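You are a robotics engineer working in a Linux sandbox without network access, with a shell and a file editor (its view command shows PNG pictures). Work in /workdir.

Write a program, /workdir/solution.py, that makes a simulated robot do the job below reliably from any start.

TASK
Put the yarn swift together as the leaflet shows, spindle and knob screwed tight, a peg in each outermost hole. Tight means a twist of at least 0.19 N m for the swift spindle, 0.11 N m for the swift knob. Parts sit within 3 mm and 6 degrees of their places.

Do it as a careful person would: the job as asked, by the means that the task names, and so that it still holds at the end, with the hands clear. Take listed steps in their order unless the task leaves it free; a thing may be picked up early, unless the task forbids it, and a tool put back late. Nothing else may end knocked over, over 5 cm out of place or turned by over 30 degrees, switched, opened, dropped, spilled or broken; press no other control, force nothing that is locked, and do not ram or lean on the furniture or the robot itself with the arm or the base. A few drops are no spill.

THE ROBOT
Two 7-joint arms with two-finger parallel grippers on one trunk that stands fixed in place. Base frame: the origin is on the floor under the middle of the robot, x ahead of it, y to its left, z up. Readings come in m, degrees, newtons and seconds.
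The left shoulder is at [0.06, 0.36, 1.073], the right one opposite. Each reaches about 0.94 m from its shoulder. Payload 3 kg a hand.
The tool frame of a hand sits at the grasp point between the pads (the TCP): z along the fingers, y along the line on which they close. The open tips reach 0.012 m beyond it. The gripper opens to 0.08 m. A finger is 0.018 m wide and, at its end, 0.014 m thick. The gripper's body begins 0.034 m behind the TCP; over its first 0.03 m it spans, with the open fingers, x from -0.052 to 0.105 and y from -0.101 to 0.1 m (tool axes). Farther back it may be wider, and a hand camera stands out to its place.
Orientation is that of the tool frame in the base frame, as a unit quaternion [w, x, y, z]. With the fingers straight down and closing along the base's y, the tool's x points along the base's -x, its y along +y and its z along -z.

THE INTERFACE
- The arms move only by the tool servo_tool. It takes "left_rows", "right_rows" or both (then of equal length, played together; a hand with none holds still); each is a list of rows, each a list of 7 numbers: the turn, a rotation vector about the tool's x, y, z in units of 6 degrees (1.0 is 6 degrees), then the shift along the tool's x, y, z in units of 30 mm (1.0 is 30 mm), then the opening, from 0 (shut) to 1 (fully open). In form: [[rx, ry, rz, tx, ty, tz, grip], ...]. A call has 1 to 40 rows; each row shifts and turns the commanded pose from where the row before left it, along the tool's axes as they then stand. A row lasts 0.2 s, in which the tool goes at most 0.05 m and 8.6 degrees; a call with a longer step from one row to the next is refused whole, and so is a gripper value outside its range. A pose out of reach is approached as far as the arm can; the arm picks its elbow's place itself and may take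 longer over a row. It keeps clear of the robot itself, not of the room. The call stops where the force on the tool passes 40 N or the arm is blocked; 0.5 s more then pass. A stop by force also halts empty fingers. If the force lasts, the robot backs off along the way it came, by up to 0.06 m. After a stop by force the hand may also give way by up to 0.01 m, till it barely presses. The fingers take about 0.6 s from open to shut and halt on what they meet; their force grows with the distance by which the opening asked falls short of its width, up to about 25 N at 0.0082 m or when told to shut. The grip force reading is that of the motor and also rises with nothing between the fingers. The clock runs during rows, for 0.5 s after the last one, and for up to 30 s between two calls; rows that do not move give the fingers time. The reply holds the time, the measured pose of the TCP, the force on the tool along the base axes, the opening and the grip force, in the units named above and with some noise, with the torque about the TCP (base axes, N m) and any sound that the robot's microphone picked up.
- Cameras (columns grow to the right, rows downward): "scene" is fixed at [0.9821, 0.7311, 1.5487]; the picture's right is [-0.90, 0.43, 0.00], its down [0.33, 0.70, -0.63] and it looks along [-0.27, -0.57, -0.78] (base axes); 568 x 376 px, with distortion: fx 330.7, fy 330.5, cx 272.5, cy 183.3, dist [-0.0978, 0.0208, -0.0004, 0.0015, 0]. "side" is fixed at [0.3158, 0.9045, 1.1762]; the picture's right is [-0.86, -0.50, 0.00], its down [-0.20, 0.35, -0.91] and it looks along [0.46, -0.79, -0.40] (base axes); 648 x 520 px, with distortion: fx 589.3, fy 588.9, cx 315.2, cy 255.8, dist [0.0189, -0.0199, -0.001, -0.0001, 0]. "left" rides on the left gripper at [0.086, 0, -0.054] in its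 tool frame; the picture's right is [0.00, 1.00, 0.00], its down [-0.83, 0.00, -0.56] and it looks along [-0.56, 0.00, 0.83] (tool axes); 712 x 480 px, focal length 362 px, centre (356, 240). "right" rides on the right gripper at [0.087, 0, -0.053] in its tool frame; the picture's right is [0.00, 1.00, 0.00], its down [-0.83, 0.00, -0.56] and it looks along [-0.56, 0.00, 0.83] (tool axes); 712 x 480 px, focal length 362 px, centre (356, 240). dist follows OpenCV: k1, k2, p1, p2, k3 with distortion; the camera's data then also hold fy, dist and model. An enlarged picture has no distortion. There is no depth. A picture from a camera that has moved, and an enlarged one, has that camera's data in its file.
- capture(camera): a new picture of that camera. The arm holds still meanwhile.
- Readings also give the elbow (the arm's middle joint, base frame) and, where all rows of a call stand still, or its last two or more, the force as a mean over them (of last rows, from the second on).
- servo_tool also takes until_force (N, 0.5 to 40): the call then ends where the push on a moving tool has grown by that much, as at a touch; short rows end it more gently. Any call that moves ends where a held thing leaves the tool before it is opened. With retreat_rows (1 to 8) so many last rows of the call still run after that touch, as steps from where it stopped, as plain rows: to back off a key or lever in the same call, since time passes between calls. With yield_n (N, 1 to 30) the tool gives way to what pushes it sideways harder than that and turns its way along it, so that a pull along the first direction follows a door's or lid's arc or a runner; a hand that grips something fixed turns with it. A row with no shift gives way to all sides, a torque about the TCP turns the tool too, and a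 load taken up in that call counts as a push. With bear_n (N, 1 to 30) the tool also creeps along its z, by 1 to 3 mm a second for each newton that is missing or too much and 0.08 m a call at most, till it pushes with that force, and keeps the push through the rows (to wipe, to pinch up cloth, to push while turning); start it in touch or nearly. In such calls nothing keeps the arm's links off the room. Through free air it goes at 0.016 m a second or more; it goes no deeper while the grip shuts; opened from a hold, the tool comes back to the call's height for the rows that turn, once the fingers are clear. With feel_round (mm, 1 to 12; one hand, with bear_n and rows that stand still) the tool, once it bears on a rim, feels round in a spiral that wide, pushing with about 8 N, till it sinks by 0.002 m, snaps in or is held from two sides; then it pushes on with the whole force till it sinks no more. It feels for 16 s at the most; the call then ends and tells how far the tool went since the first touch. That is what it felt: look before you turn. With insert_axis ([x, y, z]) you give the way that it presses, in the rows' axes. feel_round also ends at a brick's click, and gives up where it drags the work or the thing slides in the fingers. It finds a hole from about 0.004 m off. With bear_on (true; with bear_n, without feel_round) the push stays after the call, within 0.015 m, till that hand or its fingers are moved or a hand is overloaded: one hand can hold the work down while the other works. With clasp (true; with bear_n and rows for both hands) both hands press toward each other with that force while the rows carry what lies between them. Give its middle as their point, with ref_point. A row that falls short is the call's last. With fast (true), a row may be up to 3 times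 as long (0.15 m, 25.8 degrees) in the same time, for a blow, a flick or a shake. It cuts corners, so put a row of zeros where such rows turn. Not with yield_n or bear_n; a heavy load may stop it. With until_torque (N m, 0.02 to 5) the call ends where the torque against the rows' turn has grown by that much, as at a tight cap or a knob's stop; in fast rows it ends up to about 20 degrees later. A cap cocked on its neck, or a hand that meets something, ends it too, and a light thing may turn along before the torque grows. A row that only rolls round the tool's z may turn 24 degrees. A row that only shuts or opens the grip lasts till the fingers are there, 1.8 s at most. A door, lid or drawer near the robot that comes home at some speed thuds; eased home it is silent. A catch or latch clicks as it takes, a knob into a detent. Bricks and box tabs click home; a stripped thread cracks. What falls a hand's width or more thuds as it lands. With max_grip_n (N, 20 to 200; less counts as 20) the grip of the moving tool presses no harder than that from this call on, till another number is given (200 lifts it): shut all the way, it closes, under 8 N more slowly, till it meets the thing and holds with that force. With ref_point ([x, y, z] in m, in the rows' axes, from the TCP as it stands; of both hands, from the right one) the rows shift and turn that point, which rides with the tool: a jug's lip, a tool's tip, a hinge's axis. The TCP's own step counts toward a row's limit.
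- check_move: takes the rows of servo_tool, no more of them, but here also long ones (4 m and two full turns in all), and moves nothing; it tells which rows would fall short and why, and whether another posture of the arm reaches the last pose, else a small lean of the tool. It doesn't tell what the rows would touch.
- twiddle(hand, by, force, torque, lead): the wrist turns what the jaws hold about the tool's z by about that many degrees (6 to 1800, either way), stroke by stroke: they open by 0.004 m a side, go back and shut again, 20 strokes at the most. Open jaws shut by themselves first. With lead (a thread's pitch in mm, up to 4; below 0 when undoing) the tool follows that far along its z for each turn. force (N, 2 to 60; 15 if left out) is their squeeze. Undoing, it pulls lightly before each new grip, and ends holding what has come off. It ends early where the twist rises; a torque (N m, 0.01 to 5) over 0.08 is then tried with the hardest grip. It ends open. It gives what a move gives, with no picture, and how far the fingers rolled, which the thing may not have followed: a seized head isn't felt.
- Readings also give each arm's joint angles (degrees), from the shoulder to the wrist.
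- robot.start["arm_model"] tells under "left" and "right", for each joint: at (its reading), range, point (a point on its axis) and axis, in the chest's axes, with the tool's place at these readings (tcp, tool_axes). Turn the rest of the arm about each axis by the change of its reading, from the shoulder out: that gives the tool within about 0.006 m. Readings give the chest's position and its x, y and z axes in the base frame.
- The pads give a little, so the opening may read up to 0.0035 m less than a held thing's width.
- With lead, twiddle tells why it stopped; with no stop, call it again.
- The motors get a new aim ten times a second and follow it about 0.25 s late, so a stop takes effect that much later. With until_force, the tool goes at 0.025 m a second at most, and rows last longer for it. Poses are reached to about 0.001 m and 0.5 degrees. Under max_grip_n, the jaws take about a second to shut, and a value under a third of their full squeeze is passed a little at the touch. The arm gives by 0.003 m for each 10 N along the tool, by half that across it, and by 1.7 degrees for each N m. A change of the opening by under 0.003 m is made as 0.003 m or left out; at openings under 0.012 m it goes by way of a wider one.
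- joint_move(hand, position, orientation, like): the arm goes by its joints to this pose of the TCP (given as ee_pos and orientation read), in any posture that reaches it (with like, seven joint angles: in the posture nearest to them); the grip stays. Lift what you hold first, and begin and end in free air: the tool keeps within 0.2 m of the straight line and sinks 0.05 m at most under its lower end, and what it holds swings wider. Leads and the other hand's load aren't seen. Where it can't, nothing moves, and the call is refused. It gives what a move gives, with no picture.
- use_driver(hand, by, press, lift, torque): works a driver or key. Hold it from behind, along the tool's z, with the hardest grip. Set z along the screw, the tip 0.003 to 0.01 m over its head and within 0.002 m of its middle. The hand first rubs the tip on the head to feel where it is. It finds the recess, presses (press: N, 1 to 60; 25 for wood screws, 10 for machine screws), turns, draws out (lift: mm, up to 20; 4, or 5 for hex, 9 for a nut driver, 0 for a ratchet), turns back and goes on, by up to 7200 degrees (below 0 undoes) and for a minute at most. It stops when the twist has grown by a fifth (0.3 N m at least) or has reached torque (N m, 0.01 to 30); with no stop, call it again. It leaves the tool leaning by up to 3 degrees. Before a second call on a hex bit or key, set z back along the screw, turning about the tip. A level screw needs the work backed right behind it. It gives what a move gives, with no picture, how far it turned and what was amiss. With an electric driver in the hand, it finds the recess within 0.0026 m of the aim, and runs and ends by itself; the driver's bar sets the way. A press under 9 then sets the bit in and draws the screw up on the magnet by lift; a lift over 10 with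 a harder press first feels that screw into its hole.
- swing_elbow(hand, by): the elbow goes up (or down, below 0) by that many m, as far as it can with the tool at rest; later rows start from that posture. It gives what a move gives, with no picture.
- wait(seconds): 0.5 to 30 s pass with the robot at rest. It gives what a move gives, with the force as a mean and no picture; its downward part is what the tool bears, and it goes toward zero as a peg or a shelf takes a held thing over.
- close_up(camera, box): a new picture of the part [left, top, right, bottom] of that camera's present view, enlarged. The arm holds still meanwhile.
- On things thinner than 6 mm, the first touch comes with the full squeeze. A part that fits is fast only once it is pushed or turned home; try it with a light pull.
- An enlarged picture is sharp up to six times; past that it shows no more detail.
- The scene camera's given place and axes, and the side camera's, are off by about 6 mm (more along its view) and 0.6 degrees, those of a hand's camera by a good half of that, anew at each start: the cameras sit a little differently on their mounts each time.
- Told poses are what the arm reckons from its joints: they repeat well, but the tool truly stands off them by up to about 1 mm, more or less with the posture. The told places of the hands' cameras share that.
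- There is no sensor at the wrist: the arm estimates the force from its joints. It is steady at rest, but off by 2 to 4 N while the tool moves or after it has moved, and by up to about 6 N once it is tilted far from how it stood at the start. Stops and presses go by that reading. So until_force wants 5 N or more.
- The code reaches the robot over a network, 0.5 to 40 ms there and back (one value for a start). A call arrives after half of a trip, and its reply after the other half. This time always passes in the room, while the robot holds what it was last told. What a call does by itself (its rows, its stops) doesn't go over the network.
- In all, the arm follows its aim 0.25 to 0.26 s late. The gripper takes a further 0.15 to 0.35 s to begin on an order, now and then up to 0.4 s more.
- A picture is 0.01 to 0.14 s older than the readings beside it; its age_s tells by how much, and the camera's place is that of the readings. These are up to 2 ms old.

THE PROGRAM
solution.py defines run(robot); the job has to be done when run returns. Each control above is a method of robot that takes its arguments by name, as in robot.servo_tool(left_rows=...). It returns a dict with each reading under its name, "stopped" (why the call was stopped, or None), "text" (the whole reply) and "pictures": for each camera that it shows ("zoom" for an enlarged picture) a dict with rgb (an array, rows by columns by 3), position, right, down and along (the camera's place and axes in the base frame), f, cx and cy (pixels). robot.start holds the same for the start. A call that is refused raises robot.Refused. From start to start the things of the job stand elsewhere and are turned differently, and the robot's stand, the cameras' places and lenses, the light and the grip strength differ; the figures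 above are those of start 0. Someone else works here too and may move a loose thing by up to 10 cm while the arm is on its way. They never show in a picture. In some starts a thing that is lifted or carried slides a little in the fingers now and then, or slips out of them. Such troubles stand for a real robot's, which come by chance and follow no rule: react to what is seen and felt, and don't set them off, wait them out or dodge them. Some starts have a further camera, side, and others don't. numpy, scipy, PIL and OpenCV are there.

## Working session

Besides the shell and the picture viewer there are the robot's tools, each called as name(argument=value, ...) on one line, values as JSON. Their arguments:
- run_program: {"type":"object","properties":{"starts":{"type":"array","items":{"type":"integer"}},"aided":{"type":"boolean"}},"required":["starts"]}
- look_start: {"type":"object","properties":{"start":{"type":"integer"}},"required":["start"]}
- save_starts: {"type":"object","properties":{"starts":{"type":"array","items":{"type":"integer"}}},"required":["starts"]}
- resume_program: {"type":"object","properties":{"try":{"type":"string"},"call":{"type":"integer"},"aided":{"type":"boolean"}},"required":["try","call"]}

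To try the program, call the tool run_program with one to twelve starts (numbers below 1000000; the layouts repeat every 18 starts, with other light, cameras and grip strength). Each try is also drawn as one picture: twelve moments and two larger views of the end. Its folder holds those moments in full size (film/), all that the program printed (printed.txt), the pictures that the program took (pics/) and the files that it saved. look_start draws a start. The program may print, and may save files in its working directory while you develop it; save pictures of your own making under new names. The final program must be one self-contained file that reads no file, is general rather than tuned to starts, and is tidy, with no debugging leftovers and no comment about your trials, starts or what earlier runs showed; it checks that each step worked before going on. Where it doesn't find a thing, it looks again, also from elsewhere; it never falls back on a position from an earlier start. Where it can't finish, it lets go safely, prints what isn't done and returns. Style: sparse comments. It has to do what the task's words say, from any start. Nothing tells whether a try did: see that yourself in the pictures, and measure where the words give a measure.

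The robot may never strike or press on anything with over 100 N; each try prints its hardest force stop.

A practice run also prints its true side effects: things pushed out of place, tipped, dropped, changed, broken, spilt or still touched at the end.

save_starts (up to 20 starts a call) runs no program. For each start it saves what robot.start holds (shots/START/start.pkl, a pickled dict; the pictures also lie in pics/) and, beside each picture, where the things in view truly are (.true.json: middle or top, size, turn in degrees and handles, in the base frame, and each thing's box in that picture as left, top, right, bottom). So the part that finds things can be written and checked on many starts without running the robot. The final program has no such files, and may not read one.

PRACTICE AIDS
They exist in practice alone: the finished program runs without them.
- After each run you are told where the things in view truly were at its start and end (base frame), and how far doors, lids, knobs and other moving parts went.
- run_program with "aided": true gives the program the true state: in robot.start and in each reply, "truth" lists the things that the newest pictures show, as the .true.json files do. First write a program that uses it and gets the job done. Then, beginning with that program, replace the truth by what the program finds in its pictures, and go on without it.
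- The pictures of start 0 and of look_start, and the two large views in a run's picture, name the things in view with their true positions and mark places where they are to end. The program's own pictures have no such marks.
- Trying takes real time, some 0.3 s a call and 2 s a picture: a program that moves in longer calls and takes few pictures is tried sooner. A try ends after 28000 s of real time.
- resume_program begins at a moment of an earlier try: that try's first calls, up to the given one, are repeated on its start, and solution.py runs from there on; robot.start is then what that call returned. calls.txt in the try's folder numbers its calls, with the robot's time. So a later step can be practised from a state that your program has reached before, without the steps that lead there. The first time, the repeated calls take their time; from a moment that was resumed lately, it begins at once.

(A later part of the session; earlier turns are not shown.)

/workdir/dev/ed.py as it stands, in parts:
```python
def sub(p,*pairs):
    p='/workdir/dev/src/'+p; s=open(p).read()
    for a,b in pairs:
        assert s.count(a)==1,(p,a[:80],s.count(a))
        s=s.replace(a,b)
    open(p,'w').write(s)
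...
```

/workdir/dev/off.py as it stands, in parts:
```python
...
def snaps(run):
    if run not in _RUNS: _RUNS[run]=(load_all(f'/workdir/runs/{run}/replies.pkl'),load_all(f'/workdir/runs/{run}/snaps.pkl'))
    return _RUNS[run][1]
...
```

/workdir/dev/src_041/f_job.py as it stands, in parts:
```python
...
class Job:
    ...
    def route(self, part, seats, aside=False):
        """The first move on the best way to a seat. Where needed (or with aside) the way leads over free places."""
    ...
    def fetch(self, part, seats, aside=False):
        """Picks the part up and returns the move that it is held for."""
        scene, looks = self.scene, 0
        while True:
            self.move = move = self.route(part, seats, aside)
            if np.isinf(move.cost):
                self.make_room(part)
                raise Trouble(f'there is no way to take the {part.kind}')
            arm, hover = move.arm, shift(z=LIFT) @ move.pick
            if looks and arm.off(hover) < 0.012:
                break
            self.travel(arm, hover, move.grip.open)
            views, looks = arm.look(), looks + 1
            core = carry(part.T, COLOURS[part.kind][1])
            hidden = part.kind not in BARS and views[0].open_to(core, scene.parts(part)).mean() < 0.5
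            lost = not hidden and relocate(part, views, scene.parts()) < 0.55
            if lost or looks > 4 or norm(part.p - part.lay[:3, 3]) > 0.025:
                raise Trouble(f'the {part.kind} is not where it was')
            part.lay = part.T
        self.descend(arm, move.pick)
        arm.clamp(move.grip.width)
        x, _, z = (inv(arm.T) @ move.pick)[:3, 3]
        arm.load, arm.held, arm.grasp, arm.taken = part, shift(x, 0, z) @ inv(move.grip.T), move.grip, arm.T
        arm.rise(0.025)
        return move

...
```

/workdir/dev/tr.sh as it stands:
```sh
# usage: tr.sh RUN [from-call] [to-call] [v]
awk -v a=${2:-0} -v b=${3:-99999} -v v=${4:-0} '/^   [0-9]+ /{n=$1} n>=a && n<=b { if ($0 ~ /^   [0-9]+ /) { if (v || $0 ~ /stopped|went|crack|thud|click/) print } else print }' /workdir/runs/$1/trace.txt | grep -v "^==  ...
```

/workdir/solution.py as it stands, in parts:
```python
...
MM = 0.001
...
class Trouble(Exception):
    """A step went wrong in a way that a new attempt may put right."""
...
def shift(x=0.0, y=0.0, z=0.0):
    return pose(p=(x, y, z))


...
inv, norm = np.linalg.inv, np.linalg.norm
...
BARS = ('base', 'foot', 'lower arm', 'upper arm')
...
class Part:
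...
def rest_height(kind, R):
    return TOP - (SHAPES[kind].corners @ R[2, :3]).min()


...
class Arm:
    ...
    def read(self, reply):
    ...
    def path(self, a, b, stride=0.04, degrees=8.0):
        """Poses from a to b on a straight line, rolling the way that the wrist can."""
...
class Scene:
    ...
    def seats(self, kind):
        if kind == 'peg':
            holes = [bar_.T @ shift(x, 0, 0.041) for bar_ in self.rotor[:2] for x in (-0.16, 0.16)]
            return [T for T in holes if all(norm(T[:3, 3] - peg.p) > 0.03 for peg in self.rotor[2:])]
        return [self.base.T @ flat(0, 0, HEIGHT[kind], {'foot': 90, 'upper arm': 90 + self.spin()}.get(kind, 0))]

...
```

```bash
cd /workdir; W=200 sh dev/tr.sh 042_start84 0 150 | head -70; echo; W=200 sh dev/tr.sh 042_start75 0 999 | grep -B8 -A8 '!! fetch'; echo;  W=200 sh dev/tr.sh 042_start76 0 60 | head -30
```

```text
>> let_go [0 t0] 
>> survey [0 t0] 
>> step [18 t24.9] 
== route foot[829.1 -2.8 740. ] h87.6 l0.0 err[1.1 0.2 0. ] -> left cinf grip[-37.1 0. 7.2] t-34 roll88 seat=True
== route foot[829.1 -2.8 740. ] h87.6 l0.0 err[1.1 0.2 0. ] -> left cinf grip[-37.1 0. 7.2] t-34 roll88 seat=True
== route foot[829.1 -2.8 740. ] h87.6 l0.0 err[1.1 0.2 0. ] -> left cinf grip[-37.1 0. 7.2] t-34 roll88 seat=True
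== route foot[829.1 -2.8 740. ] h87.6 l0.0 err[1.1 0.2 0. ] -> left cinf grip[-37.1 0. 7.2] t-34 roll88 seat=True
== route foot[829.1 -2.8 740. ] h87.6 l0.0 err[1.1 0.2 0. ] -> left cinf grip[-37.1 0. 7.2] t-34 roll88 seat=True
== route foot[829.1 -2.8 740. ] h87.6 l0.0 err[1.1 0.2 0. ] -> left cinf grip[-37.1 0. 7.2] t-34 roll88 seat=True
== route foot[829.1 -2.8 740. ] h87.6 l0.0 err[1.1 0.2 0. ] -> left cinf grip[-37.1 0. 7.2] t-34 roll88 seat=True
== route foot[829.1 -2.8 740. ] h87.6 l0.0 err[1.1 0.2 0. ] -> left cinf grip[-37.1 0. 7.2] t-34 roll88 seat=True
== route foot[829.1 -2.8 740. ] h87.6 l0.0 err[1.1 0.2 0. ] -> left cinf grip[-37.1 0. 7.2] t-34 roll88 seat=True
== route foot[829.1 -2.8 740. ] h87.6 l0.0 err[1.1 0.2 0. ] -> left cinf grip[-37.1 0. 7.2] t-34 roll88 seat=True
>> fetch [18 t24.9] foot[829.1 -2.8 740. ] h87.6 l0.0 err[1.1 0.2 0. ] 
== route foot[829.1 -2.8 740. ] h87.6 l0.0 err[1.1 0.2 0. ] False -> left cinf grip[-37.1 0. 7.2] t-34 roll88 seat=True
>> make_room [18 t24.9] foot[829.1 -2.8 740. ] h87.6 l0.0 err[1.1 0.2 0. ]
>> shove [18 t24.9] 0 
== refit base[756.7 168.4 740.4] h90.1 l0.0 err[1.7 0.4 0.4] spin0.0 5 3 -> 0.9174
== refit base[732.2 208.7 740.4] h90.1 l0.0 err[1.2 0.7 0.4] spin0.0 8 8 -> 0.907
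!! fetch: there is no way to take the foot
!! step: there is no way to take the foot
>> let_go [31 t64.2] 
>> survey [33 t67.0] 
>> step [51 t93.2] 
== route foot[829.3 -2.7 740.2] h87.5 l0.0 err[1.3 0.3 0.2] -> left cinf grip[-37.1 0. 7.2] t-34 roll88 seat=True
== route foot[829.3 -2.7 740.2] h87.5 l0.0 err[1.3 0.3 0.2] -> left cinf grip[-37.1 0. 7.2] t-34 roll88 seat=True
== route foot[829.3 -2.7 740.2] h87.5 l0.0 err[1.3 0.3 0.2] -> left cinf grip[-37.1 0. 7.2] t-34 roll88 seat=True
== route foot[829.3 -2.7 740.2] h87.5 l0.0 err[1.3 0.3 0.2] -> left cinf grip[-37.1 0. 7.2] t-34 roll88 seat=True
== route foot[829.3 -2.7 740.2] h87.5 l0.0 err[1.3 0.3 0.2] -> left cinf grip[-37.1 0. 7.2] t-34 roll88 seat=True
== route foot[829.3 -2.7 740.2] h87.5 l0.0 err[1.3 0.3 0.2] -> left cinf grip[-37.1 0. 7.2] t-34 roll88 seat=True
== route foot[829.3 -2.7 740.2] h87.5 l0.0 err[1.3 0.3 0.2] -> left cinf grip[-37.1 0. 7.2] t-34 roll88 seat=True
== route foot[829.3 -2.7 740.2] h87.5 l0.0 err[1.3 0.3 0.2] -> left cinf grip[-37.1 0. 7.2] t-34 roll88 seat=True
== route foot[829.3 -2.7 740.2] h87.5 l0.0 err[1.3 0.3 0.2] -> left cinf grip[-37.1 0. 7.2] t-34 roll88 seat=True
== route foot[829.3 -2.7 740.2] h87.5 l0.0 err[1.3 0.3 0.2] -> left cinf grip[-37.1 0. 7.2] t-34 roll88 seat=True
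>> fetch [51 t93.2] ring[626.7 220.8 740.3] h-0.0 l0.0 err[0.7 0.8 1.3] True
== route ring[626.7 220.8 740.3] h-0.0 l0.0 err[0.7 0.8 1.3] True -> left c10.5 grip[-0. 0. 7.] t0 roll0 seat=False
== locate ring[626.7 220.1 739.5] h-0.0 l0.0 err[0.7 0.1 0.5] 0.97
== route ring[626.7 220.1 739.5] h-0.0 l0.0 err[0.7 0.1 0.5] True -> left c9.6 grip[-0. 0. 7.] t0 roll0 seat=False
>> lay_down [60 t126.2] left<ring[626.5 220.7 764.2] h0.2 l0.1 err[0.5 0.7 0.2]> 
== refit_load left<ring[605.2 67.7 779.3] h-0.2 l0.5 err[1.2 0.7 0.3]> -> 0.9854 held[0.2 0. -0. ][-0. -0.2 -0. ]
 65 L8 p[606.4,68.3,746.4] F[0.2,-0.2,0.5] M[0.05,0.0,0.06] w35.5/24.0 q[29,43,-1,108,2,29,26] t132.8 until_force=8 | FORCE@8
>> step [67 t135.2] 
== route foot[829.3 -2.7 740.2] h87.5 l0.0 err[1.3 0.3 0.2] -> left cinf grip[-37.1 0. 7.2] t-34 roll88 seat=True
== route foot[829.3 -2.7 740.2] h87.5 l0.0 err[1.3 0.3 0.2] -> left cinf grip[-37.1 0. 7.2] t-34 roll88 seat=True
== route foot[829.3 -2.7 740.2] h87.5 l0.0 err[1.3 0.3 0.2] -> left cinf grip[-37.1 0. 7.2] t-34 roll88 seat=True
== route foot[829.3 -2.7 740.2] h87.5 l0.0 err[1.3 0.3 0.2] -> left cinf grip[-37.1 0. 7.2] t-34 roll88 seat=True
== route foot[829.3 -2.7 740.2] h87.5 l0.0 err[1.3 0.3 0.2] -> left cinf grip[-37.1 0. 7.2] t-34 roll88 seat=True
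== route foot[829.3 -2.7 740.2] h87.5 l0.0 err[1.3 0.3 0.2] -> left cinf grip[-37.1 0. 7.2] t-34 roll88 seat=True
== route foot[829.3 -2.7 740.2] h87.5 l0.0 err[1.3 0.3 0.2] -> left cinf grip[-37.1 0. 7.2] t-34 roll88 seat=True
== route foot[829.3 -2.7 740.2] h87.5 l0.0 err[1.3 0.3 0.2] -> left cinf grip[-37.1 0. 7.2] t-34 roll88 seat=True
== route foot[829.3 -2.7 740.2] h87.5 l0.0 err[1.3 0.3 0.2] -> left cinf grip[-37.1 0. 7.2] t-34 roll88 seat=True
== route foot[829.3 -2.7 740.2] h87.5 l0.0 err[1.3 0.3 0.2] -> left cinf grip[-37.1 0. 7.2] t-34 roll88 seat=True
>> fetch [67 t135.2] foot[829.3 -2.7 740.2] h87.5 l0.0 err[1.3 0.3 0.2] 
== route foot[829.3 -2.7 740.2] h87.5 l0.0 err[1.3 0.3 0.2] False -> left cinf grip[-37.1 0. 7.2] t-34 roll88 seat=True
>> make_room [67 t135.2] foot[829.3 -2.7 740.2] h87.5 l0.0 err[1.3 0.3 0.2]
>> rake [67 t135.2] foot[829.3 -2.7 740.2] h87.5 l0.0 err[1.3 0.3 0.2]
 72 L18 p[845.0,83.0,748.8] F[-1.7,-1.6,-2.4] M[0.12,-0.26,0.02] w0.0/18.3 q[9,73,15,60,-49,24,-131] t161.9 until_force=10 | FORCE@10
!! fetch: there is no way to take the foot
!! step: there is no way to take the foot
>> let_go [73 t163.2] 
>> survey [75 t165.8] 
>> step [92 t193.7] 
== route foot[815.8 -3.1 740.4] h96.1 l0.0 err[0.8 0.9 0.4] -> left c7.7 grip[70. 0. 5.5] t12 roll96 seat=True
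>> fetch [92 t193.7] foot[815.8 -3.1 740.4] h96.1 l0.0 err[0.8 0.9 0.4] 
== route foot[815.8 -3.1 740.4] h96.1 l0.0 err[0.8 0.9 0.4] False -> left c7.7 grip[70. 0. 5.5] t12 roll96 seat=True
== locate foot[816.3 -3.1 740.7] h96.1 l0.0 err[1.3 0.9 0.7] 0.92
== route foot[816.3 -3.1 740.7] h96.1 l0.0 err[1.3 0.9 0.7] False -> left c6.6 grip[70. 0. 5.5] t12 roll96 seat=True
>> mate [101 t210.8] left<foot[815.9 -3.1 764.7] h95.8 l0.3 err[0.9 0.9 0.7]> 
 102 L40 p[808.9,67.2,845.2] F[0.3,-0.8,0.7] M[0.13,0.09,0.03] w0.0/18.9 q[21,63,-4,54,17,59,107] t212.0 | stopped in row 4 (left hand): the held thing left the tool; the commanded pose is now the mea
!! mate: the foot slipped out of the fingers

== twist_on left 45 3 0.007 -> (44.76 -0.01)
== refit base[757.7 166.5 738.3] h42.3 l0.1 err[-1.3 0.5 -1.7] spin0.0 5 10 -> 0.8523
== gauge left spindle[757.7 166.3 771.3] h-93.7 l0.3 err[-1.3 0.3 -1.7] 10 -> 0.0001051
>> step [241 t370.5] 
== route ring[654.7 68.1 739. ] h-0.1 l0.0 err[6.7 -0.9 0. ] -> left c6.7 grip[-0. 0. 7.] t0 roll45 seat=True
>> fetch [241 t370.5] ring[654.7 68.1 739. ] h-0.1 l0.0 err[6.7 -0.9 0. ] 
== route ring[654.7 68.1 739. ] h-0.1 l0.0 err[6.7 -0.9 0. ] False -> left c6.7 grip[-0. 0. 7.] t0 roll45 seat=True
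== locate ring[659.3 74.2 739. ] h-0.1 l0.0 err[11.3 5.2 -0. ] 0.37
!! fetch: the ring is not where it was
!! step: the ring is not where it was
>> let_go [244 t374.8] 
>> survey [246 t377.7] 
== refit base[758.8 167.4 741. ] h42.8 l0.0 err[-0.2 1.4 1. ] spin0.0 20 10 -> 0.938
== refit base[758.7 167.3 741. ] h42.8 l0.0 err[-0.3 1.3 1. ] spin0.0 -> 0.9374
>> step [263 t403.1] 
== route ring[647.9 69.2 740.3] h-0.1 l0.0 err[-0.1 0.2 1.3] -> left c5.6 grip[-0. 0. 7.] t0 roll-135 seat=True
>> fetch [263 t403.1] ring[647.9 69.2 740.3] h-0.1 l0.0 err[-0.1 0.2 1.3] 

>> let_go [0 t0] 
>> survey [0 t0] 
>> step [18 t25.0] 
== route foot[754.7 -76. 739.9] h-0.1 l0.0 err[-0.3 1. -0.1] -> right c15.0 grip[71.1 0. 7.2] t34 roll180 seat=True
>> fetch [18 t25.0] foot[754.7 -76. 739.9] h-0.1 l0.0 err[-0.3 1. -0.1] 
== route foot[754.7 -76. 739.9] h-0.1 l0.0 err[-0.3 1. -0.1] False -> right c15.0 grip[71.1 0. 7.2] t34 roll180 seat=True
== locate foot[754.8 -73. 739.9] h-2.8 l0.0 err[-67.2 23. -0.1] 0.15
!! fetch: the foot is not where it was
!! step: the foot is not where it was
>> let_go [21 t40.4] 
>> survey [23 t43.1] 
>> step [43 t75.6] 
== route foot[821.5 -95.4 740.1] h-0.6 l0.0 err[-0.5 0.6 0.1] -> left cinf grip[-37.1 0. 7.2] t-34 roll-1 seat=True
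== route foot[821.5 -95.4 740.1] h-0.6 l0.0 err[-0.5 0.6 0.1] -> left cinf grip[-37.1 0. 7.2] t-34 roll-1 seat=True
== route foot[821.5 -95.4 740.1] h-0.6 l0.0 err[-0.5 0.6 0.1] -> left cinf grip[-37.1 0. 7.2] t-34 roll-1 seat=True
== route foot[821.5 -95.4 740.1] h-0.6 l0.0 err[-0.5 0.6 0.1] -> left cinf grip[-37.1 0. 7.2] t-34 roll-1 seat=True
== route foot[821.5 -95.4 740.1] h-0.6 l0.0 err[-0.5 0.6 0.1] -> left cinf grip[-37.1 0. 7.2] t-34 roll-1 seat=True
== route foot[821.5 -95.4 740.1] h-0.6 l0.0 err[-0.5 0.6 0.1] -> left cinf grip[-37.1 0. 7.2] t-34 roll-1 seat=True
== route foot[821.5 -95.4 740.1] h-0.6 l0.0 err[-0.5 0.6 0.1] -> left cinf grip[-37.1 0. 7.2] t-34 roll-1 seat=True
== route foot[821.5 -95.4 740.1] h-0.6 l0.0 err[-0.5 0.6 0.1] -> left cinf grip[-37.1 0. 7.2] t-34 roll-1 seat=True
== route foot[821.5 -95.4 740.1] h-0.6 l0.0 err[-0.5 0.6 0.1] -> right c9.9 grip[36.8 0. 7.3] t25 roll179 seat=True
== route foot[821.5 -95.4 740.1] h-0.6 l0.0 err[-0.5 0.6 0.1] -> right c19.2 grip[-110. 0. 5.5] t0 roll-1 seat=False
>> fetch [43 t75.6] peg[755.2 -160.9 774.2] h-0.0 l0.1 err[0.2 1.1 0.2] True
== route peg[755.2 -160.9 774.2] h-0.0 l0.1 err[0.2 1.1 0.2] True -> right c11.5 grip[0. 0. 20.] t0 roll30 seat=False
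== locate peg[755. -162.1 773.8] h-0.0 l0.2 err[0. -0.1 -0.2] 0.89
== route peg[755. -162.1 773.8] h-0.0 l0.2 err[0. -0.1 -0.2] True -> right c10.3 grip[0. 0. 20.] t0 roll30 seat=False
>> lay_down [52 t98.0] right<peg[754.7 -161.9 798. ] h30.3 l0.1 err[-0.3 0.1 0. ]> 
== refit_load right<peg[635. -160.7 815. ] h29.8 l0.6 err[-0. 0.3 -0. ]> -> 0.9043 held[-0.1 0.1 0.1][0.1 0.2 0. ]
>> step [60 t116.7] 
== route foot[821.5 -95.4 740.1] h-0.6 l0.0 err[-0.5 0.6 0.1] -> right c10.0 grip[36.8 0. 7.3] t25 roll179 seat=True
```

View /workdir/runs/042_start86/film.png

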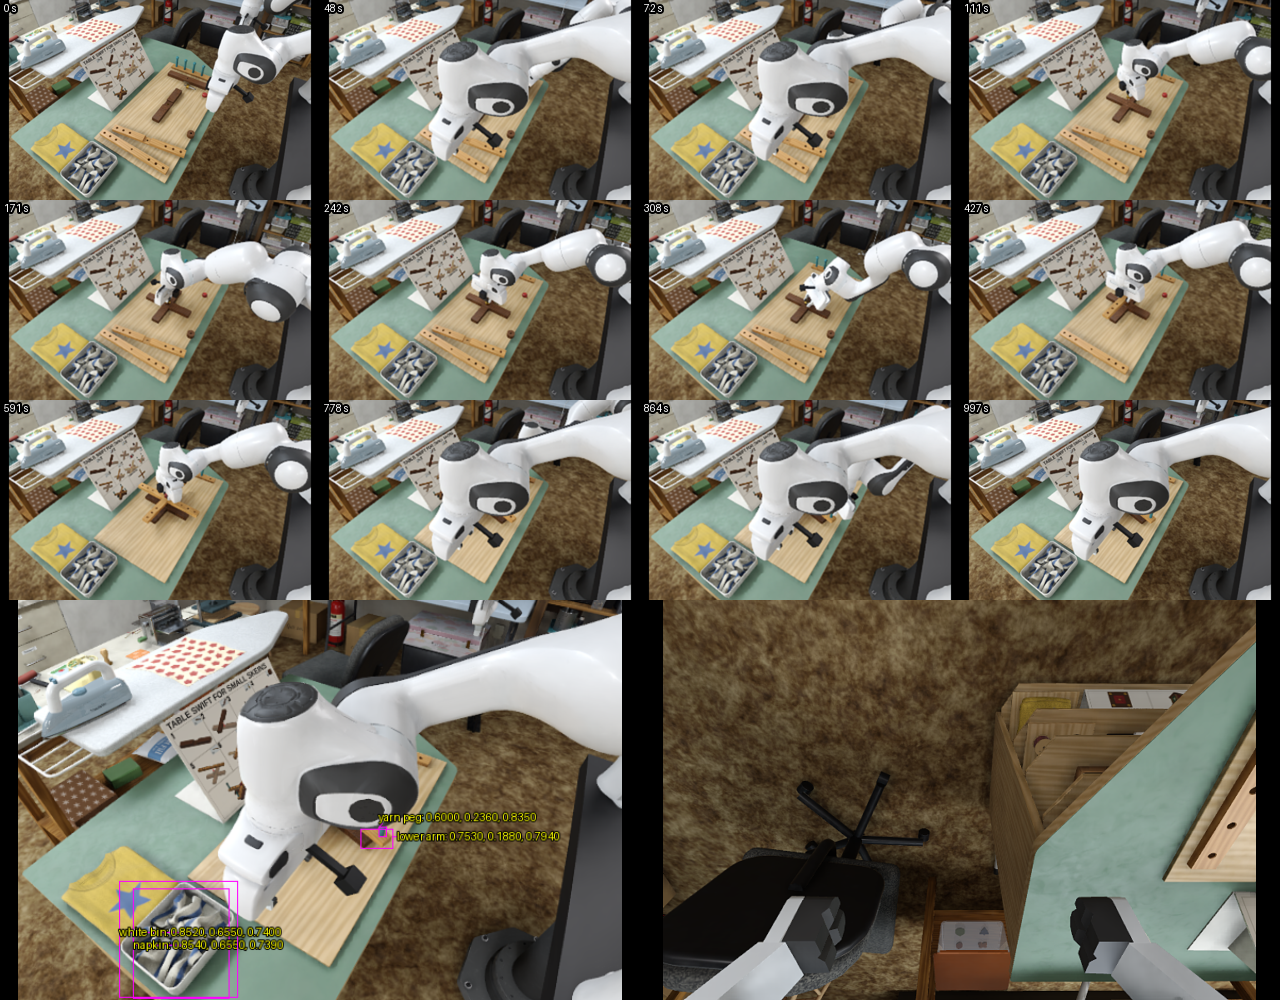

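```bash
cd /workdir; for r in 86 75 80; do echo "--- $r"; grep -E "^>> (step|screw|tighten|shove|finish|survey|straighten)|^== refit base|^== twist_on" runs/042_start$r/trace.txt | sed -E 's/^== refit base\[[^]]*\] h([-0-9.]*).*/h\1/; s/^>> ([a-z_]*) \[([0-9]*) .*/\n\1@\2/; s/^== twist_on [a-z]* ([0-9]*) .*-> \(([-0-9.]*) ([-0-9.e]*)\).*/T\1:\2:\3/' | tr '\n' ' ' | sed 's/  /\n/g' | cut -c1-420 | grep -v "^step" ; done; grep -c "^>> straighten" runs/042_*/trace.txt
```

```text
--- 86
 survey@0
screw@84 == twist_on
left<spindle[753.6 169.8 775.1] h170.3 l0.7 err[-0.4
0.8 -1.9]>
255 7.5 0.002 -> (254.9 0.02)
cpu0.0 h90.1 == twist_on
left
255 7.5 0.002 -> (255.1 -0.08)
cpu0.0 h89.8 == twist_on
left
255 7.5 0.002 -> (254.8 0.07)
cpu0.0 h89.8 == twist_on
left
255 7.5 0.002 -> (254.8 -0.04)
cpu0.0 h89.7 == twist_on
left
255 7.5 0.002 -> (254.6 -0.13)
cpu0.0 h89.2 == twist_on
left
255 7.5 0.002 -> (254.5 -0.01)
cpu0.0 h89.0 == twist_on
left
20 3 0.0025 -> (19.93 0.08)
cpu0.0 h89.1 == twist_on
left
255 7.5 0.002 -> (255.2 0.13)
cpu0.0 h88.6 == twist_on
left
20 3 0.0025 -> (19.97 0.18)
cpu0.0 h88.6 == twist_on
left
20 3 0.0025 -> (19.98 0.12)
cpu0.0 h88.5
tighten@193 h88.5 == twist_on
left
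45 3 0.005 -> (45 -0.01)
cpu0.0 h88.7 h88.4 == twist_on
left
45 3 0.005 -> (45.18 0.22)
cpu0.0 h87.5 h87.5 == twist_on
left
45 3 0.005 -> (44.72 0.21)
cpu0.0 h85.5
screw@374 == twist_on
left<knob[755.2 181.4 818.6] h160.6 l0.6 err[-0.8
0.4 -1.4]>
255 7.5 0.002 -> (254.8 0.11)
cpu0.0 h85.5 == twist_on
left
255 7.5 0.002 -> (255.2 0.07)
cpu0.0 h85.5 == twist_on
left
255 7.5 0.002 -> (255 0.04)
cpu0.0 h85.4 == twist_on
left
255 7.5 0.002 -> (254.9 0.13)
cpu0.0 h85.4 == twist_on
left
255 7.5 0.002 -> (255.2 0.07)
cpu0.0 h85.4 == twist_on
left
255 7.5 0.002 -> (255 0.01)
cpu0.0 h85.3 == twist_on
left
255 7.5 0.002 -> (254.9 0.1)
cpu0.0 h85.3 == twist_on
left
255 7.5 0.002 -> (255 -0.01)
cpu0.0 h84.9 == twist_on
left
255 7.5 0.002 -> (254.8 0.18)
cpu0.0 h74.3 == twist_on
left
20 3 0.0025 -> (19.59 0.13)
cpu0.0 h74.4 == twist_on
left
20 3 0.0025 -> (19.84 0.09)
cpu0.0 h74.3 == twist_on
left
20 3 0.0025 -> (19.9 -0.02)
cpu0.0 h74.2 == twist_on
left
20 3 0.0025 -> (19.83 0.15)
cpu0.0 h74.3
shove@568 h74.4 h74.3 h74.0 h73.9 h73.8 h74.0
shove@610 h74.4 h74.4 h56.9 h43.9 h73.9 h74.3 h72.7 h44.8 h74.1 h73.8 h73.9 h74.1 h73.9 h73.8 h74.0
finish@672
survey@672 h74.4 h74.4 
--- 75
 survey@0
screw@102 == twist_on
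left<spindle[754.4 167.9 775.5] h171.1 l0.8 err[-0.6 -0.1 -1.5]>
255 7.5 0.002 -> (254.9 -0.12)
cpu0.0 h89.5 == twist_on
left
255 7.5 0.002 -> (255.3 -0.09)
cpu0.0 h89.3 == twist_on
left
255 7.5 0.002 -> (255.1 0.02)
cpu0.0 h89.1 == twist_on
left
255 7.5 0.002 -> (255.3 0.05)
cpu0.0 h89.0 == twist_on
left
255 7.5 0.002 -> (255.4 -0.04)
cpu0.0 h88.5 == twist_on
left
255 7.5 0.002 -> (255.3 0.01)
cpu0.0 h88.4 == twist_on
left
255 7.5 0.002 -> (255.1 0.08)
cpu0.0 h88.6 == twist_on
left
255 7.5 0.002 -> (254.8 0.1)
cpu0.0 h88.0 h88.0 h62.3 == twist_on
left
20 3 0.0025 -> (19.81 0.11)
cpu0.0 h62.2
tighten@194 h62.4 == twist_on
left
45 3 0.005 -> (44.93 0.14)
cpu0.0 h60.6 h60.2 == twist_on
left
45 3 0.005 -> (44.47 0.5)
cpu0.0 h48.0 h47.9 == twist_on
left
45 3 0.007 -> (44.76 -0.01)
cpu0.0 h42.3
survey@246 h42.8 h42.8
screw@395 == twist_on
left<knob[757.
167.
818.8] h152.4 l0.5 err[-1.
 0.
-1.2]>
255 7.5 0.002 -> (254.9 0.06)
cpu0.0 h42.2 == twist_on
left
255 7.5 0.002 -> (254.8 -0.11)
cpu0.0 h42.3 == twist_on
left
255 7.5 0.002 -> (254.8 -0.01)
cpu0.0 h42.3 == twist_on
left
255 7.5 0.002 -> (254.9 0.08)
cpu0.0 h42.3 == twist_on
left
255 7.5 0.002 -> (255.4 0.1)
cpu0.0 h42.0 == twist_on
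left
255 7.5 0.002 -> (255 0.1)
cpu0.0 h41.9 == twist_on
left
255 7.5 0.002 -> (255.2 0.02)
cpu0.0 h41.9 == twist_on
left
255 7.5 0.002 -> (255.5 0.05)
cpu0.0 h42.0 == twist_on
left
255 7.5 0.002 -> (108.1 0)
cpu0.0 h41.8 == twist_on
left
20 3 0.0025 -> (19.37 0.18)
cpu0.0 h41.9 == twist_on
left
20 3 0.0025 -> (19.54 0.45)
cpu0.0 h27.0 h26.6 h28.4
shove@575 h28.4 h28.4 h28.8 h28.8 h28.8 h29.0
shove@618 h28.4 h28.4 h28.8 h28.8 h28.8 h28.8
finish@663
shove@663 h28.6 h28.4
survey@678 h28.9 h28.9 
--- 80
 survey@0
screw@99 == twist_on
left<spindle[753.7 168.7 776.8] h171.2 l0.5 err[-0.3 -0.3 -0.2]>
255 7.5 0.002 -> (255 -0.04)
cpu0.0 h89.9 == twist_on
left
255 7.5 0.002 -> (255 -0.07)
cpu0.0 h89.4 == twist_on
left
255 7.5 0.002 -> (255.2 -0.11)
cpu0.0 h89.2 == twist_on
left
255 7.5 0.002 -> (255.2 -0.08)
cpu0.0 h89.0 == twist_on
left
255 7.5 0.002 -> (254.9 -0.13)
cpu0.0 h89.0 == twist_on
left
255 7.5 0.002 -> (255 0.11)
cpu0.0 h88.9 == twist_on
left
255 7.5 0.002 -> (254.7 -0.13)
cpu0.0 h88.8 == twist_on
left
255 7.5 0.002 -> (255.1 0.08)
cpu0.0 h88.6 == twist_on
left
20 3 0.0025 -> (19.92 0)
cpu0.0 h88.6
tighten@193 h88.6 == twist_on
left
45 3 0.005 -> (44.46 0.26)
cpu0.0 h85.4 h85.4 == twist_on
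left
45 3 0.005 -> (44.71 0.13)
cpu0.0 h82.6
screw@376 == twist_on
left<knob[758.4 174.7 820.3] h-158.6 l0.4 err[-0.6 -0.3
0.3]>
255 7.5 0.002 -> (254.9 -0.18)
cpu0.0 h82.6 == twist_on
left
255 7.5 0.002 -> (255 -0.14)
cpu0.0 h82.6 == twist_on
left
255 7.5 0.002 -> (254.8 -0.08)
cpu0.0 h82.4 == twist_on
left
255 7.5 0.002 -> (255.1 -0.06)
cpu0.0 h82.5 == twist_on
left
255 7.5 0.002 -> (255.1 0.07)
cpu0.0 h82.6 == twist_on
left
255 7.5 0.002 -> (254.7 -0.16)
cpu0.0 h82.4 == twist_on
left
255 7.5 0.002 -> (255 0)
cpu0.0 h81.5 == twist_on
left
255 7.5 0.002 -> (128.7 0.19)
cpu0.0 h81.6 == twist_on
left
20 3 0.0025 -> (19.74 -0.19)
cpu0.0 h81.6 == twist_on
left
255 7.5 0.002 -> (139.9 0.22)
cpu0.0 h81.6 == twist_on
left
20 3 0.0025 -> (19.71 0.04)
cpu0.0 h81.6 == twist_on
left
255 7.5 0.002 -> (63.27 0.03)
cpu0.0 h81.5 == twist_on
left
20 3 0.0025 -> (19.33 0.4)
cpu0.0 h75.5 == twist_on
left
20 3 0.0025 -> (19.44 0.32)
cpu0.0 h62.2 h61.9 h60.6
shove@584 h60.4 h60.3 h60.7 h60.7 h60.6 h60.7
shove@629 h60.3 h60.3 h60.7 h60.7 h60.6 h60.7
finish@673
shove@673 h60.3 h60.3
survey@687 h60.4 h60.5 
runs/042_start75/trace.txt:0
runs/042_start76/trace.txt:2
runs/042_start77/trace.txt:1
runs/042_start78/trace.txt:0
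runs/042_start79/trace.txt:0
runs/042_start80/trace.txt:0
runs/042_start81/trace.txt:0
runs/042_start82/trace.txt:0
runs/042_start83/trace.txt:1
runs/042_start84/trace.txt:0
runs/042_start85/trace.txt:1
runs/042_start86/trace.txt:0
```

View /workdir/start0/pics/000_side.png

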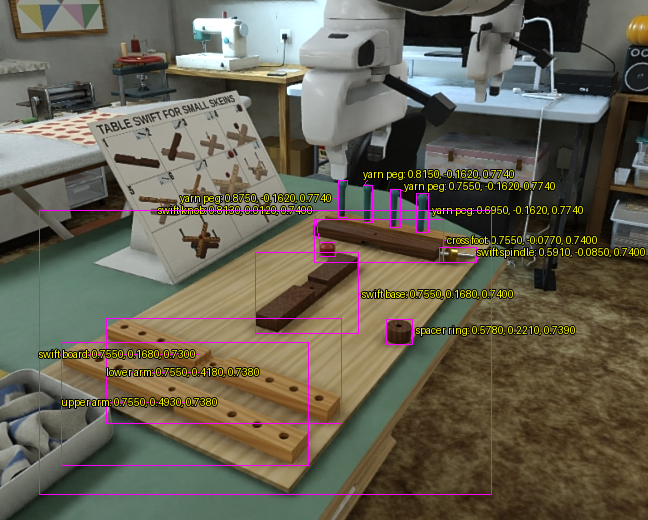

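```bash
cd /workdir; ls shots | head -3; ls shots/0/pics; python3 -c "
import json;d=json.load(open('shots/0/pics/000_side.true.json'));print(json.dumps(d)[:2500])"; W=200 sh dev/tr.sh 042_start84 100 175 | head -40
```

```text
0
1
10
000_left.json
000_left.png
000_left.true.json
000_right.json
000_right.png
000_right.true.json
000_scene.json
000_scene.png
000_scene.true.json
000_side.json
000_side.png
000_side.true.json
{"time_s": 0.0, "things": [{"name": "cross foot", "centre": [0.755, -0.077, 0.74], "size": [0.26, 0.04, 0.022], "yaw": 0.0, "tilt": 0, "foot_top_z": [0.729, 0.751], "box": [314, 219, 443, 262]}, {"name": "spacer ring", "centre": [0.578, 0.221, 0.739], "size": [0.036, 0.036, 0.02], "yaw": 174.0, "tilt": 0, "foot_top_z": [0.729, 0.749], "box": [386, 319, 412, 344]}, {"name": "lower arm", "centre": [0.755, 0.418, 0.738], "size": [0.36, 0.032, 0.018], "yaw": 0.0, "tilt": 0, "foot_top_z": [0.729, 0.747], "box": [106, 318, 341, 423]}, {"name": "upper arm", "centre": [0.755, 0.493, 0.738], "size": [0.36, 0.032, 0.018], "yaw": 0.0, "tilt": 0, "foot_top_z": [0.729, 0.747], "box": [61, 342, 308, 465]}, {"name": "yarn peg", "centre": [0.695, -0.162, 0.774], "size": [0.02, 0.02, 0.09], "yaw": -90.0, "tilt": 0, "foot_top_z": [0.729, 0.819], "box": [416, 193, 428, 232]}, {"name": "yarn peg", "centre": [0.755, -0.162, 0.774], "size": [0.02, 0.02, 0.09], "yaw": -90.0, "tilt": 0, "foot_top_z": [0.729, 0.819], "box": [390, 189, 400, 227]}, {"name": "yarn peg", "centre": [0.815, -0.162, 0.774], "size": [0.02, 0.02, 0.09], "yaw": -90.0, "tilt": 0, "foot_top_z": [0.729, 0.819], "box": [363, 185, 372, 222]}, {"name": "yarn peg", "centre": [0.875, -0.162, 0.774], "size": [0.02, 0.02, 0.09], "yaw": -90.0, "tilt": 0, "foot_top_z": [0.729, 0.819], "box": [338, 180, 347, 217]}, {"name":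 "swift spindle", "centre": [0.591, -0.085, 0.74], "size": [0.026, 0.026, 0.077], "yaw": -132.0, "tilt": 102, "foot_top_z": [0.719, 0.761], "box": [439, 247, 476, 262]}, {"name": "swift knob", "centre": [0.813, 0.012, 0.74], "size": [0.03, 0.03, 0.022], "yaw": -22.0, "tilt": 0, "foot_top_z": [0.729, 0.751], "box": [319, 242, 335, 256]}, {"name": "swift base", "centre": [0.755, 0.168, 0.74], "size": [0.26, 0.04, 0.022], "yaw": -90.0, "tilt": 0, "foot_top_z": [0.729, 0.751], "box": [255, 252, 358, 333]}, {"name": "swift board", "centre": [0.755, 0.168, 0.73], "size": [0.74, 0.39, 0.021], "yaw": -90.0, "tilt": 0, "foot_top_z": [0.72, 0.741], "box": [39, 210, 491, 494]}]}
>> mate [101 t210.8] left<foot[815.9 -3.1 764.7] h95.8 l0.3 err[0.9 0.9 0.7]> 
 102 L40 p[808.9,67.2,845.2] F[0.3,-0.8,0.7] M[0.13,0.09,0.03] w0.0/18.9 q[21,63,-4,54,17,59,107] t212.0 | stopped in row 4 (left hand): the held thing left the tool; the commanded pose is now the mea
!! mate: the foot slipped out of the fingers
!! step: the foot slipped out of the fingers
>> let_go [102 t212.0] 
>> survey [104 t214.6] 
>> step [122 t241.5] 
== route foot[817.2 -2.9 740.8] h95.9 l0.0 err[1.2 0.1 0.8] -> left c10.1 grip[50. 0. 5.5] t25 roll96 seat=True
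>> fetch [122 t241.5] foot[817.2 -2.9 740.8] h95.9 l0.0 err[1.2 0.1 0.8] 
== route foot[817.2 -2.9 740.8] h95.9 l0.0 err[1.2 0.1 0.8] False -> left c10.1 grip[50. 0. 5.5] t25 roll96 seat=True
== locate foot[817.5 -2.3 741.2] h95.9 l0.0 err[1.5 0.7 1.2] 0.92
== route foot[817.5 -2.3 741.2] h95.9 l0.0 err[1.5 0.7 1.2] False -> left c9.0 grip[50. 0. 5.5] t25 roll96 seat=True
>> mate [131 t257.4] left<foot[816.9 -2.2 765.3] h95.6 l0.5 err[0.9 0.8 1.3]> 
== refit_load left<foot[732.1 258.6 785.7] h179.9 l0.4 err[0.1 0.6 0.7]> -> 0.9041 held[0.5 -0.1 0.5][-0.1 -0.3 0.1]
== refit base[731.7 208.9 740.9] h90.0 l0.0 err[0.7 0.9 0.9] spin0.0 5 3 -> 0.931
== refit_load left<foot[731.3 209.1 771.1] h180.0 l0.2 err[0.3 0.1 0.1]> -> 0.9167 held[0.9 -0.1 0.7][-0.1 -0.4 0.1]
 144 L17 p[680.7,209.0,755.2] F[-1.2,0.8,-2.8] M[-0.16,0.0,-0.16] w40.0/24.3 q[3,44,4,109,-78,5,-98] t279.3 until_force=5 | FORCE@13
== refit_load left<foot[731.8 209. 741. ] h180.0 l0.2 err[0.8 0. 1. ]> -> 0.9102 held[0.9 -0.1 0.6][-0.1 -0.5 0.1]
== refit base[732. 209.7 740.6] h90.0 l0.1 err[1. 1.7 0.6] spin0.0 5 3 -> 0.7911
== refit base[732. 209.7 740.6] h89.9 l0.1 err[1. 1.7 0.6] spin0.0 5 3 -> 0.8435
== gauge left foot[732.3 210.1 740.9] h-180.0 l0.2 err[1.3 1.1 0.9] -> 0.0003501
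>> step [152 t285.5] 
== route spindle[590.9 -140.7 740.3] h-152.4 l102.7 err[0.9 0.3 0.3] -> right c6.4 grip[-2. 0. -15.3] t-102 roll29 seat=True
>> fetch [152 t285.5] spindle[590.9 -140.7 740.3] h-152.4 l102.7 err[0.9 0.3 0.3] 
== route spindle[590.9 -140.7 740.3] h-152.4 l102.7 err[0.9 0.3 0.3] False -> right c6.4 grip[-2. 0. -15.3] t-102 roll29 seat=True
== locate spindle[590.1 -141. 739.7] h-173.2 l102.4 err[0.1 0. -0.3] 0.90
== route spindle[590.1 -141. 739.7] h-173.2 l102.4 err[0.1 0. -0.3] False -> right c5.2 grip[-2. 0. -15.3] t-102 roll29 seat=True
>> hand_over [161 t303.1] right c5.2 grip[-2. 0. -15.3] t-102 roll29 seat=True
== refit_load right<spindle[635.4 86.8 868.2] h102.5 l60.1 err[-0.6 0.8 0.2]> -> 0.8764 held[0.4 -0.3 -0.1][-6.1 0.2 0.8]
```

```bash
cd /workdir; python3 - <<'E'
exec(open('/workdir/dev/ed.py').read())
sub('f_job.py',("""        scene, looks = self.scene, 0
        while True:
            self.move = move = self.route(part, seats, aside)
            if np.isinf(move.cost):
""","""        scene, looks, planned = self.scene, 0, part.p
        while True:
            if looks < 3 or norm(part.p - planned) > 2 * MM:  # the choice is not to waver over trifles
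                self.move, planned = self.route(part, seats, aside), part.p
            move = self.move
            if np.isinf(move.cost):
"""),
("""                raise Trouble(f'the {part.kind} is not where it was')
            part.lay = part.T
""","""                raise Trouble(f'the {part.kind} is not where it was')
            sunk = rest_height(part.kind, part.T) - part.p[2]
            part.T = part.lay = shift(z=sunk * (0 < sunk < 2 * MM and part.kind not in BARS)) @ part.T
"""))
E
sh dev/build.sh clean; cat > dev/t50.py <<'E'
import pickle,sys,numpy as np
sys.path.insert(0,'/workdir'); exec(open('/workdir/solution.py').read())
run_='042_start78'
f=open(f'runs/{run_}/replies.pkl','rb'); st=pickle.load(f)
class R: start=st; Refused=Exception
job=Job(R); sc=job.scene
f=open(f'runs/{run_}/snaps.pkl','rb')
while True:
    s=pickle.load(f)
    if s['n']>112: break
    if s['name']=='locate' and s['n']>46:
        P=[Part(k,T) for k,T in s['parts']]; ns,nr=s['ns'],s['nr']
        sc.board,sc.rack,sc.base=P[:3]; sc.stand=P[2:2+ns]; sc.rotor=P[2+ns:2+ns+nr]; sc.loose=P[2+ns+nr:]
        p=P[s['part']]; m=job.route(p,sc.seats('spindle')); sunk=rest_height(p.kind,p.T)-p.p[2]
        p.T=shift(z=max(sunk,0))@p.T; m2=job.route(p,sc.seats('spindle'))
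        print(s['n'],f'{p.p[2]*1000:.1f} sunk {sunk*1000:.1f}',m.arm.side,round(m.cost,1),m2.arm.side,round(m2.cost,1))
E
OMP_NUM_THREADS=1 python3 dev/t50.py; grep -n "def p\b" -A3 dev/src/*.py
```

```text
49 740.0 sunk 0.3 right 4.9 right 4.9
53 739.8 sunk 0.9 left 12.9 right 4.9
57 739.9 sunk 0.5 right 4.9 right 4.9
62 739.8 sunk 0.9 left 12.9 right 4.9
66 739.9 sunk 0.6 right 4.9 right 4.9
90 740.0 sunk -0.2 right 4.9 right 4.9
95 739.8 sunk 0.8 left 12.9 right 4.9
100 739.9 sunk 0.5 right 4.9 right 4.9
105 739.7 sunk 0.7 left 12.9 right 4.9
110 740.0 sunk 0.6 right 4.9 right 4.9
dev/src/a_geom.py:243:    def p(self):
dev/src/a_geom.py-244-        return self.T[:3, 3]
dev/src/a_geom.py-245-
dev/src/a_geom.py-246-
```

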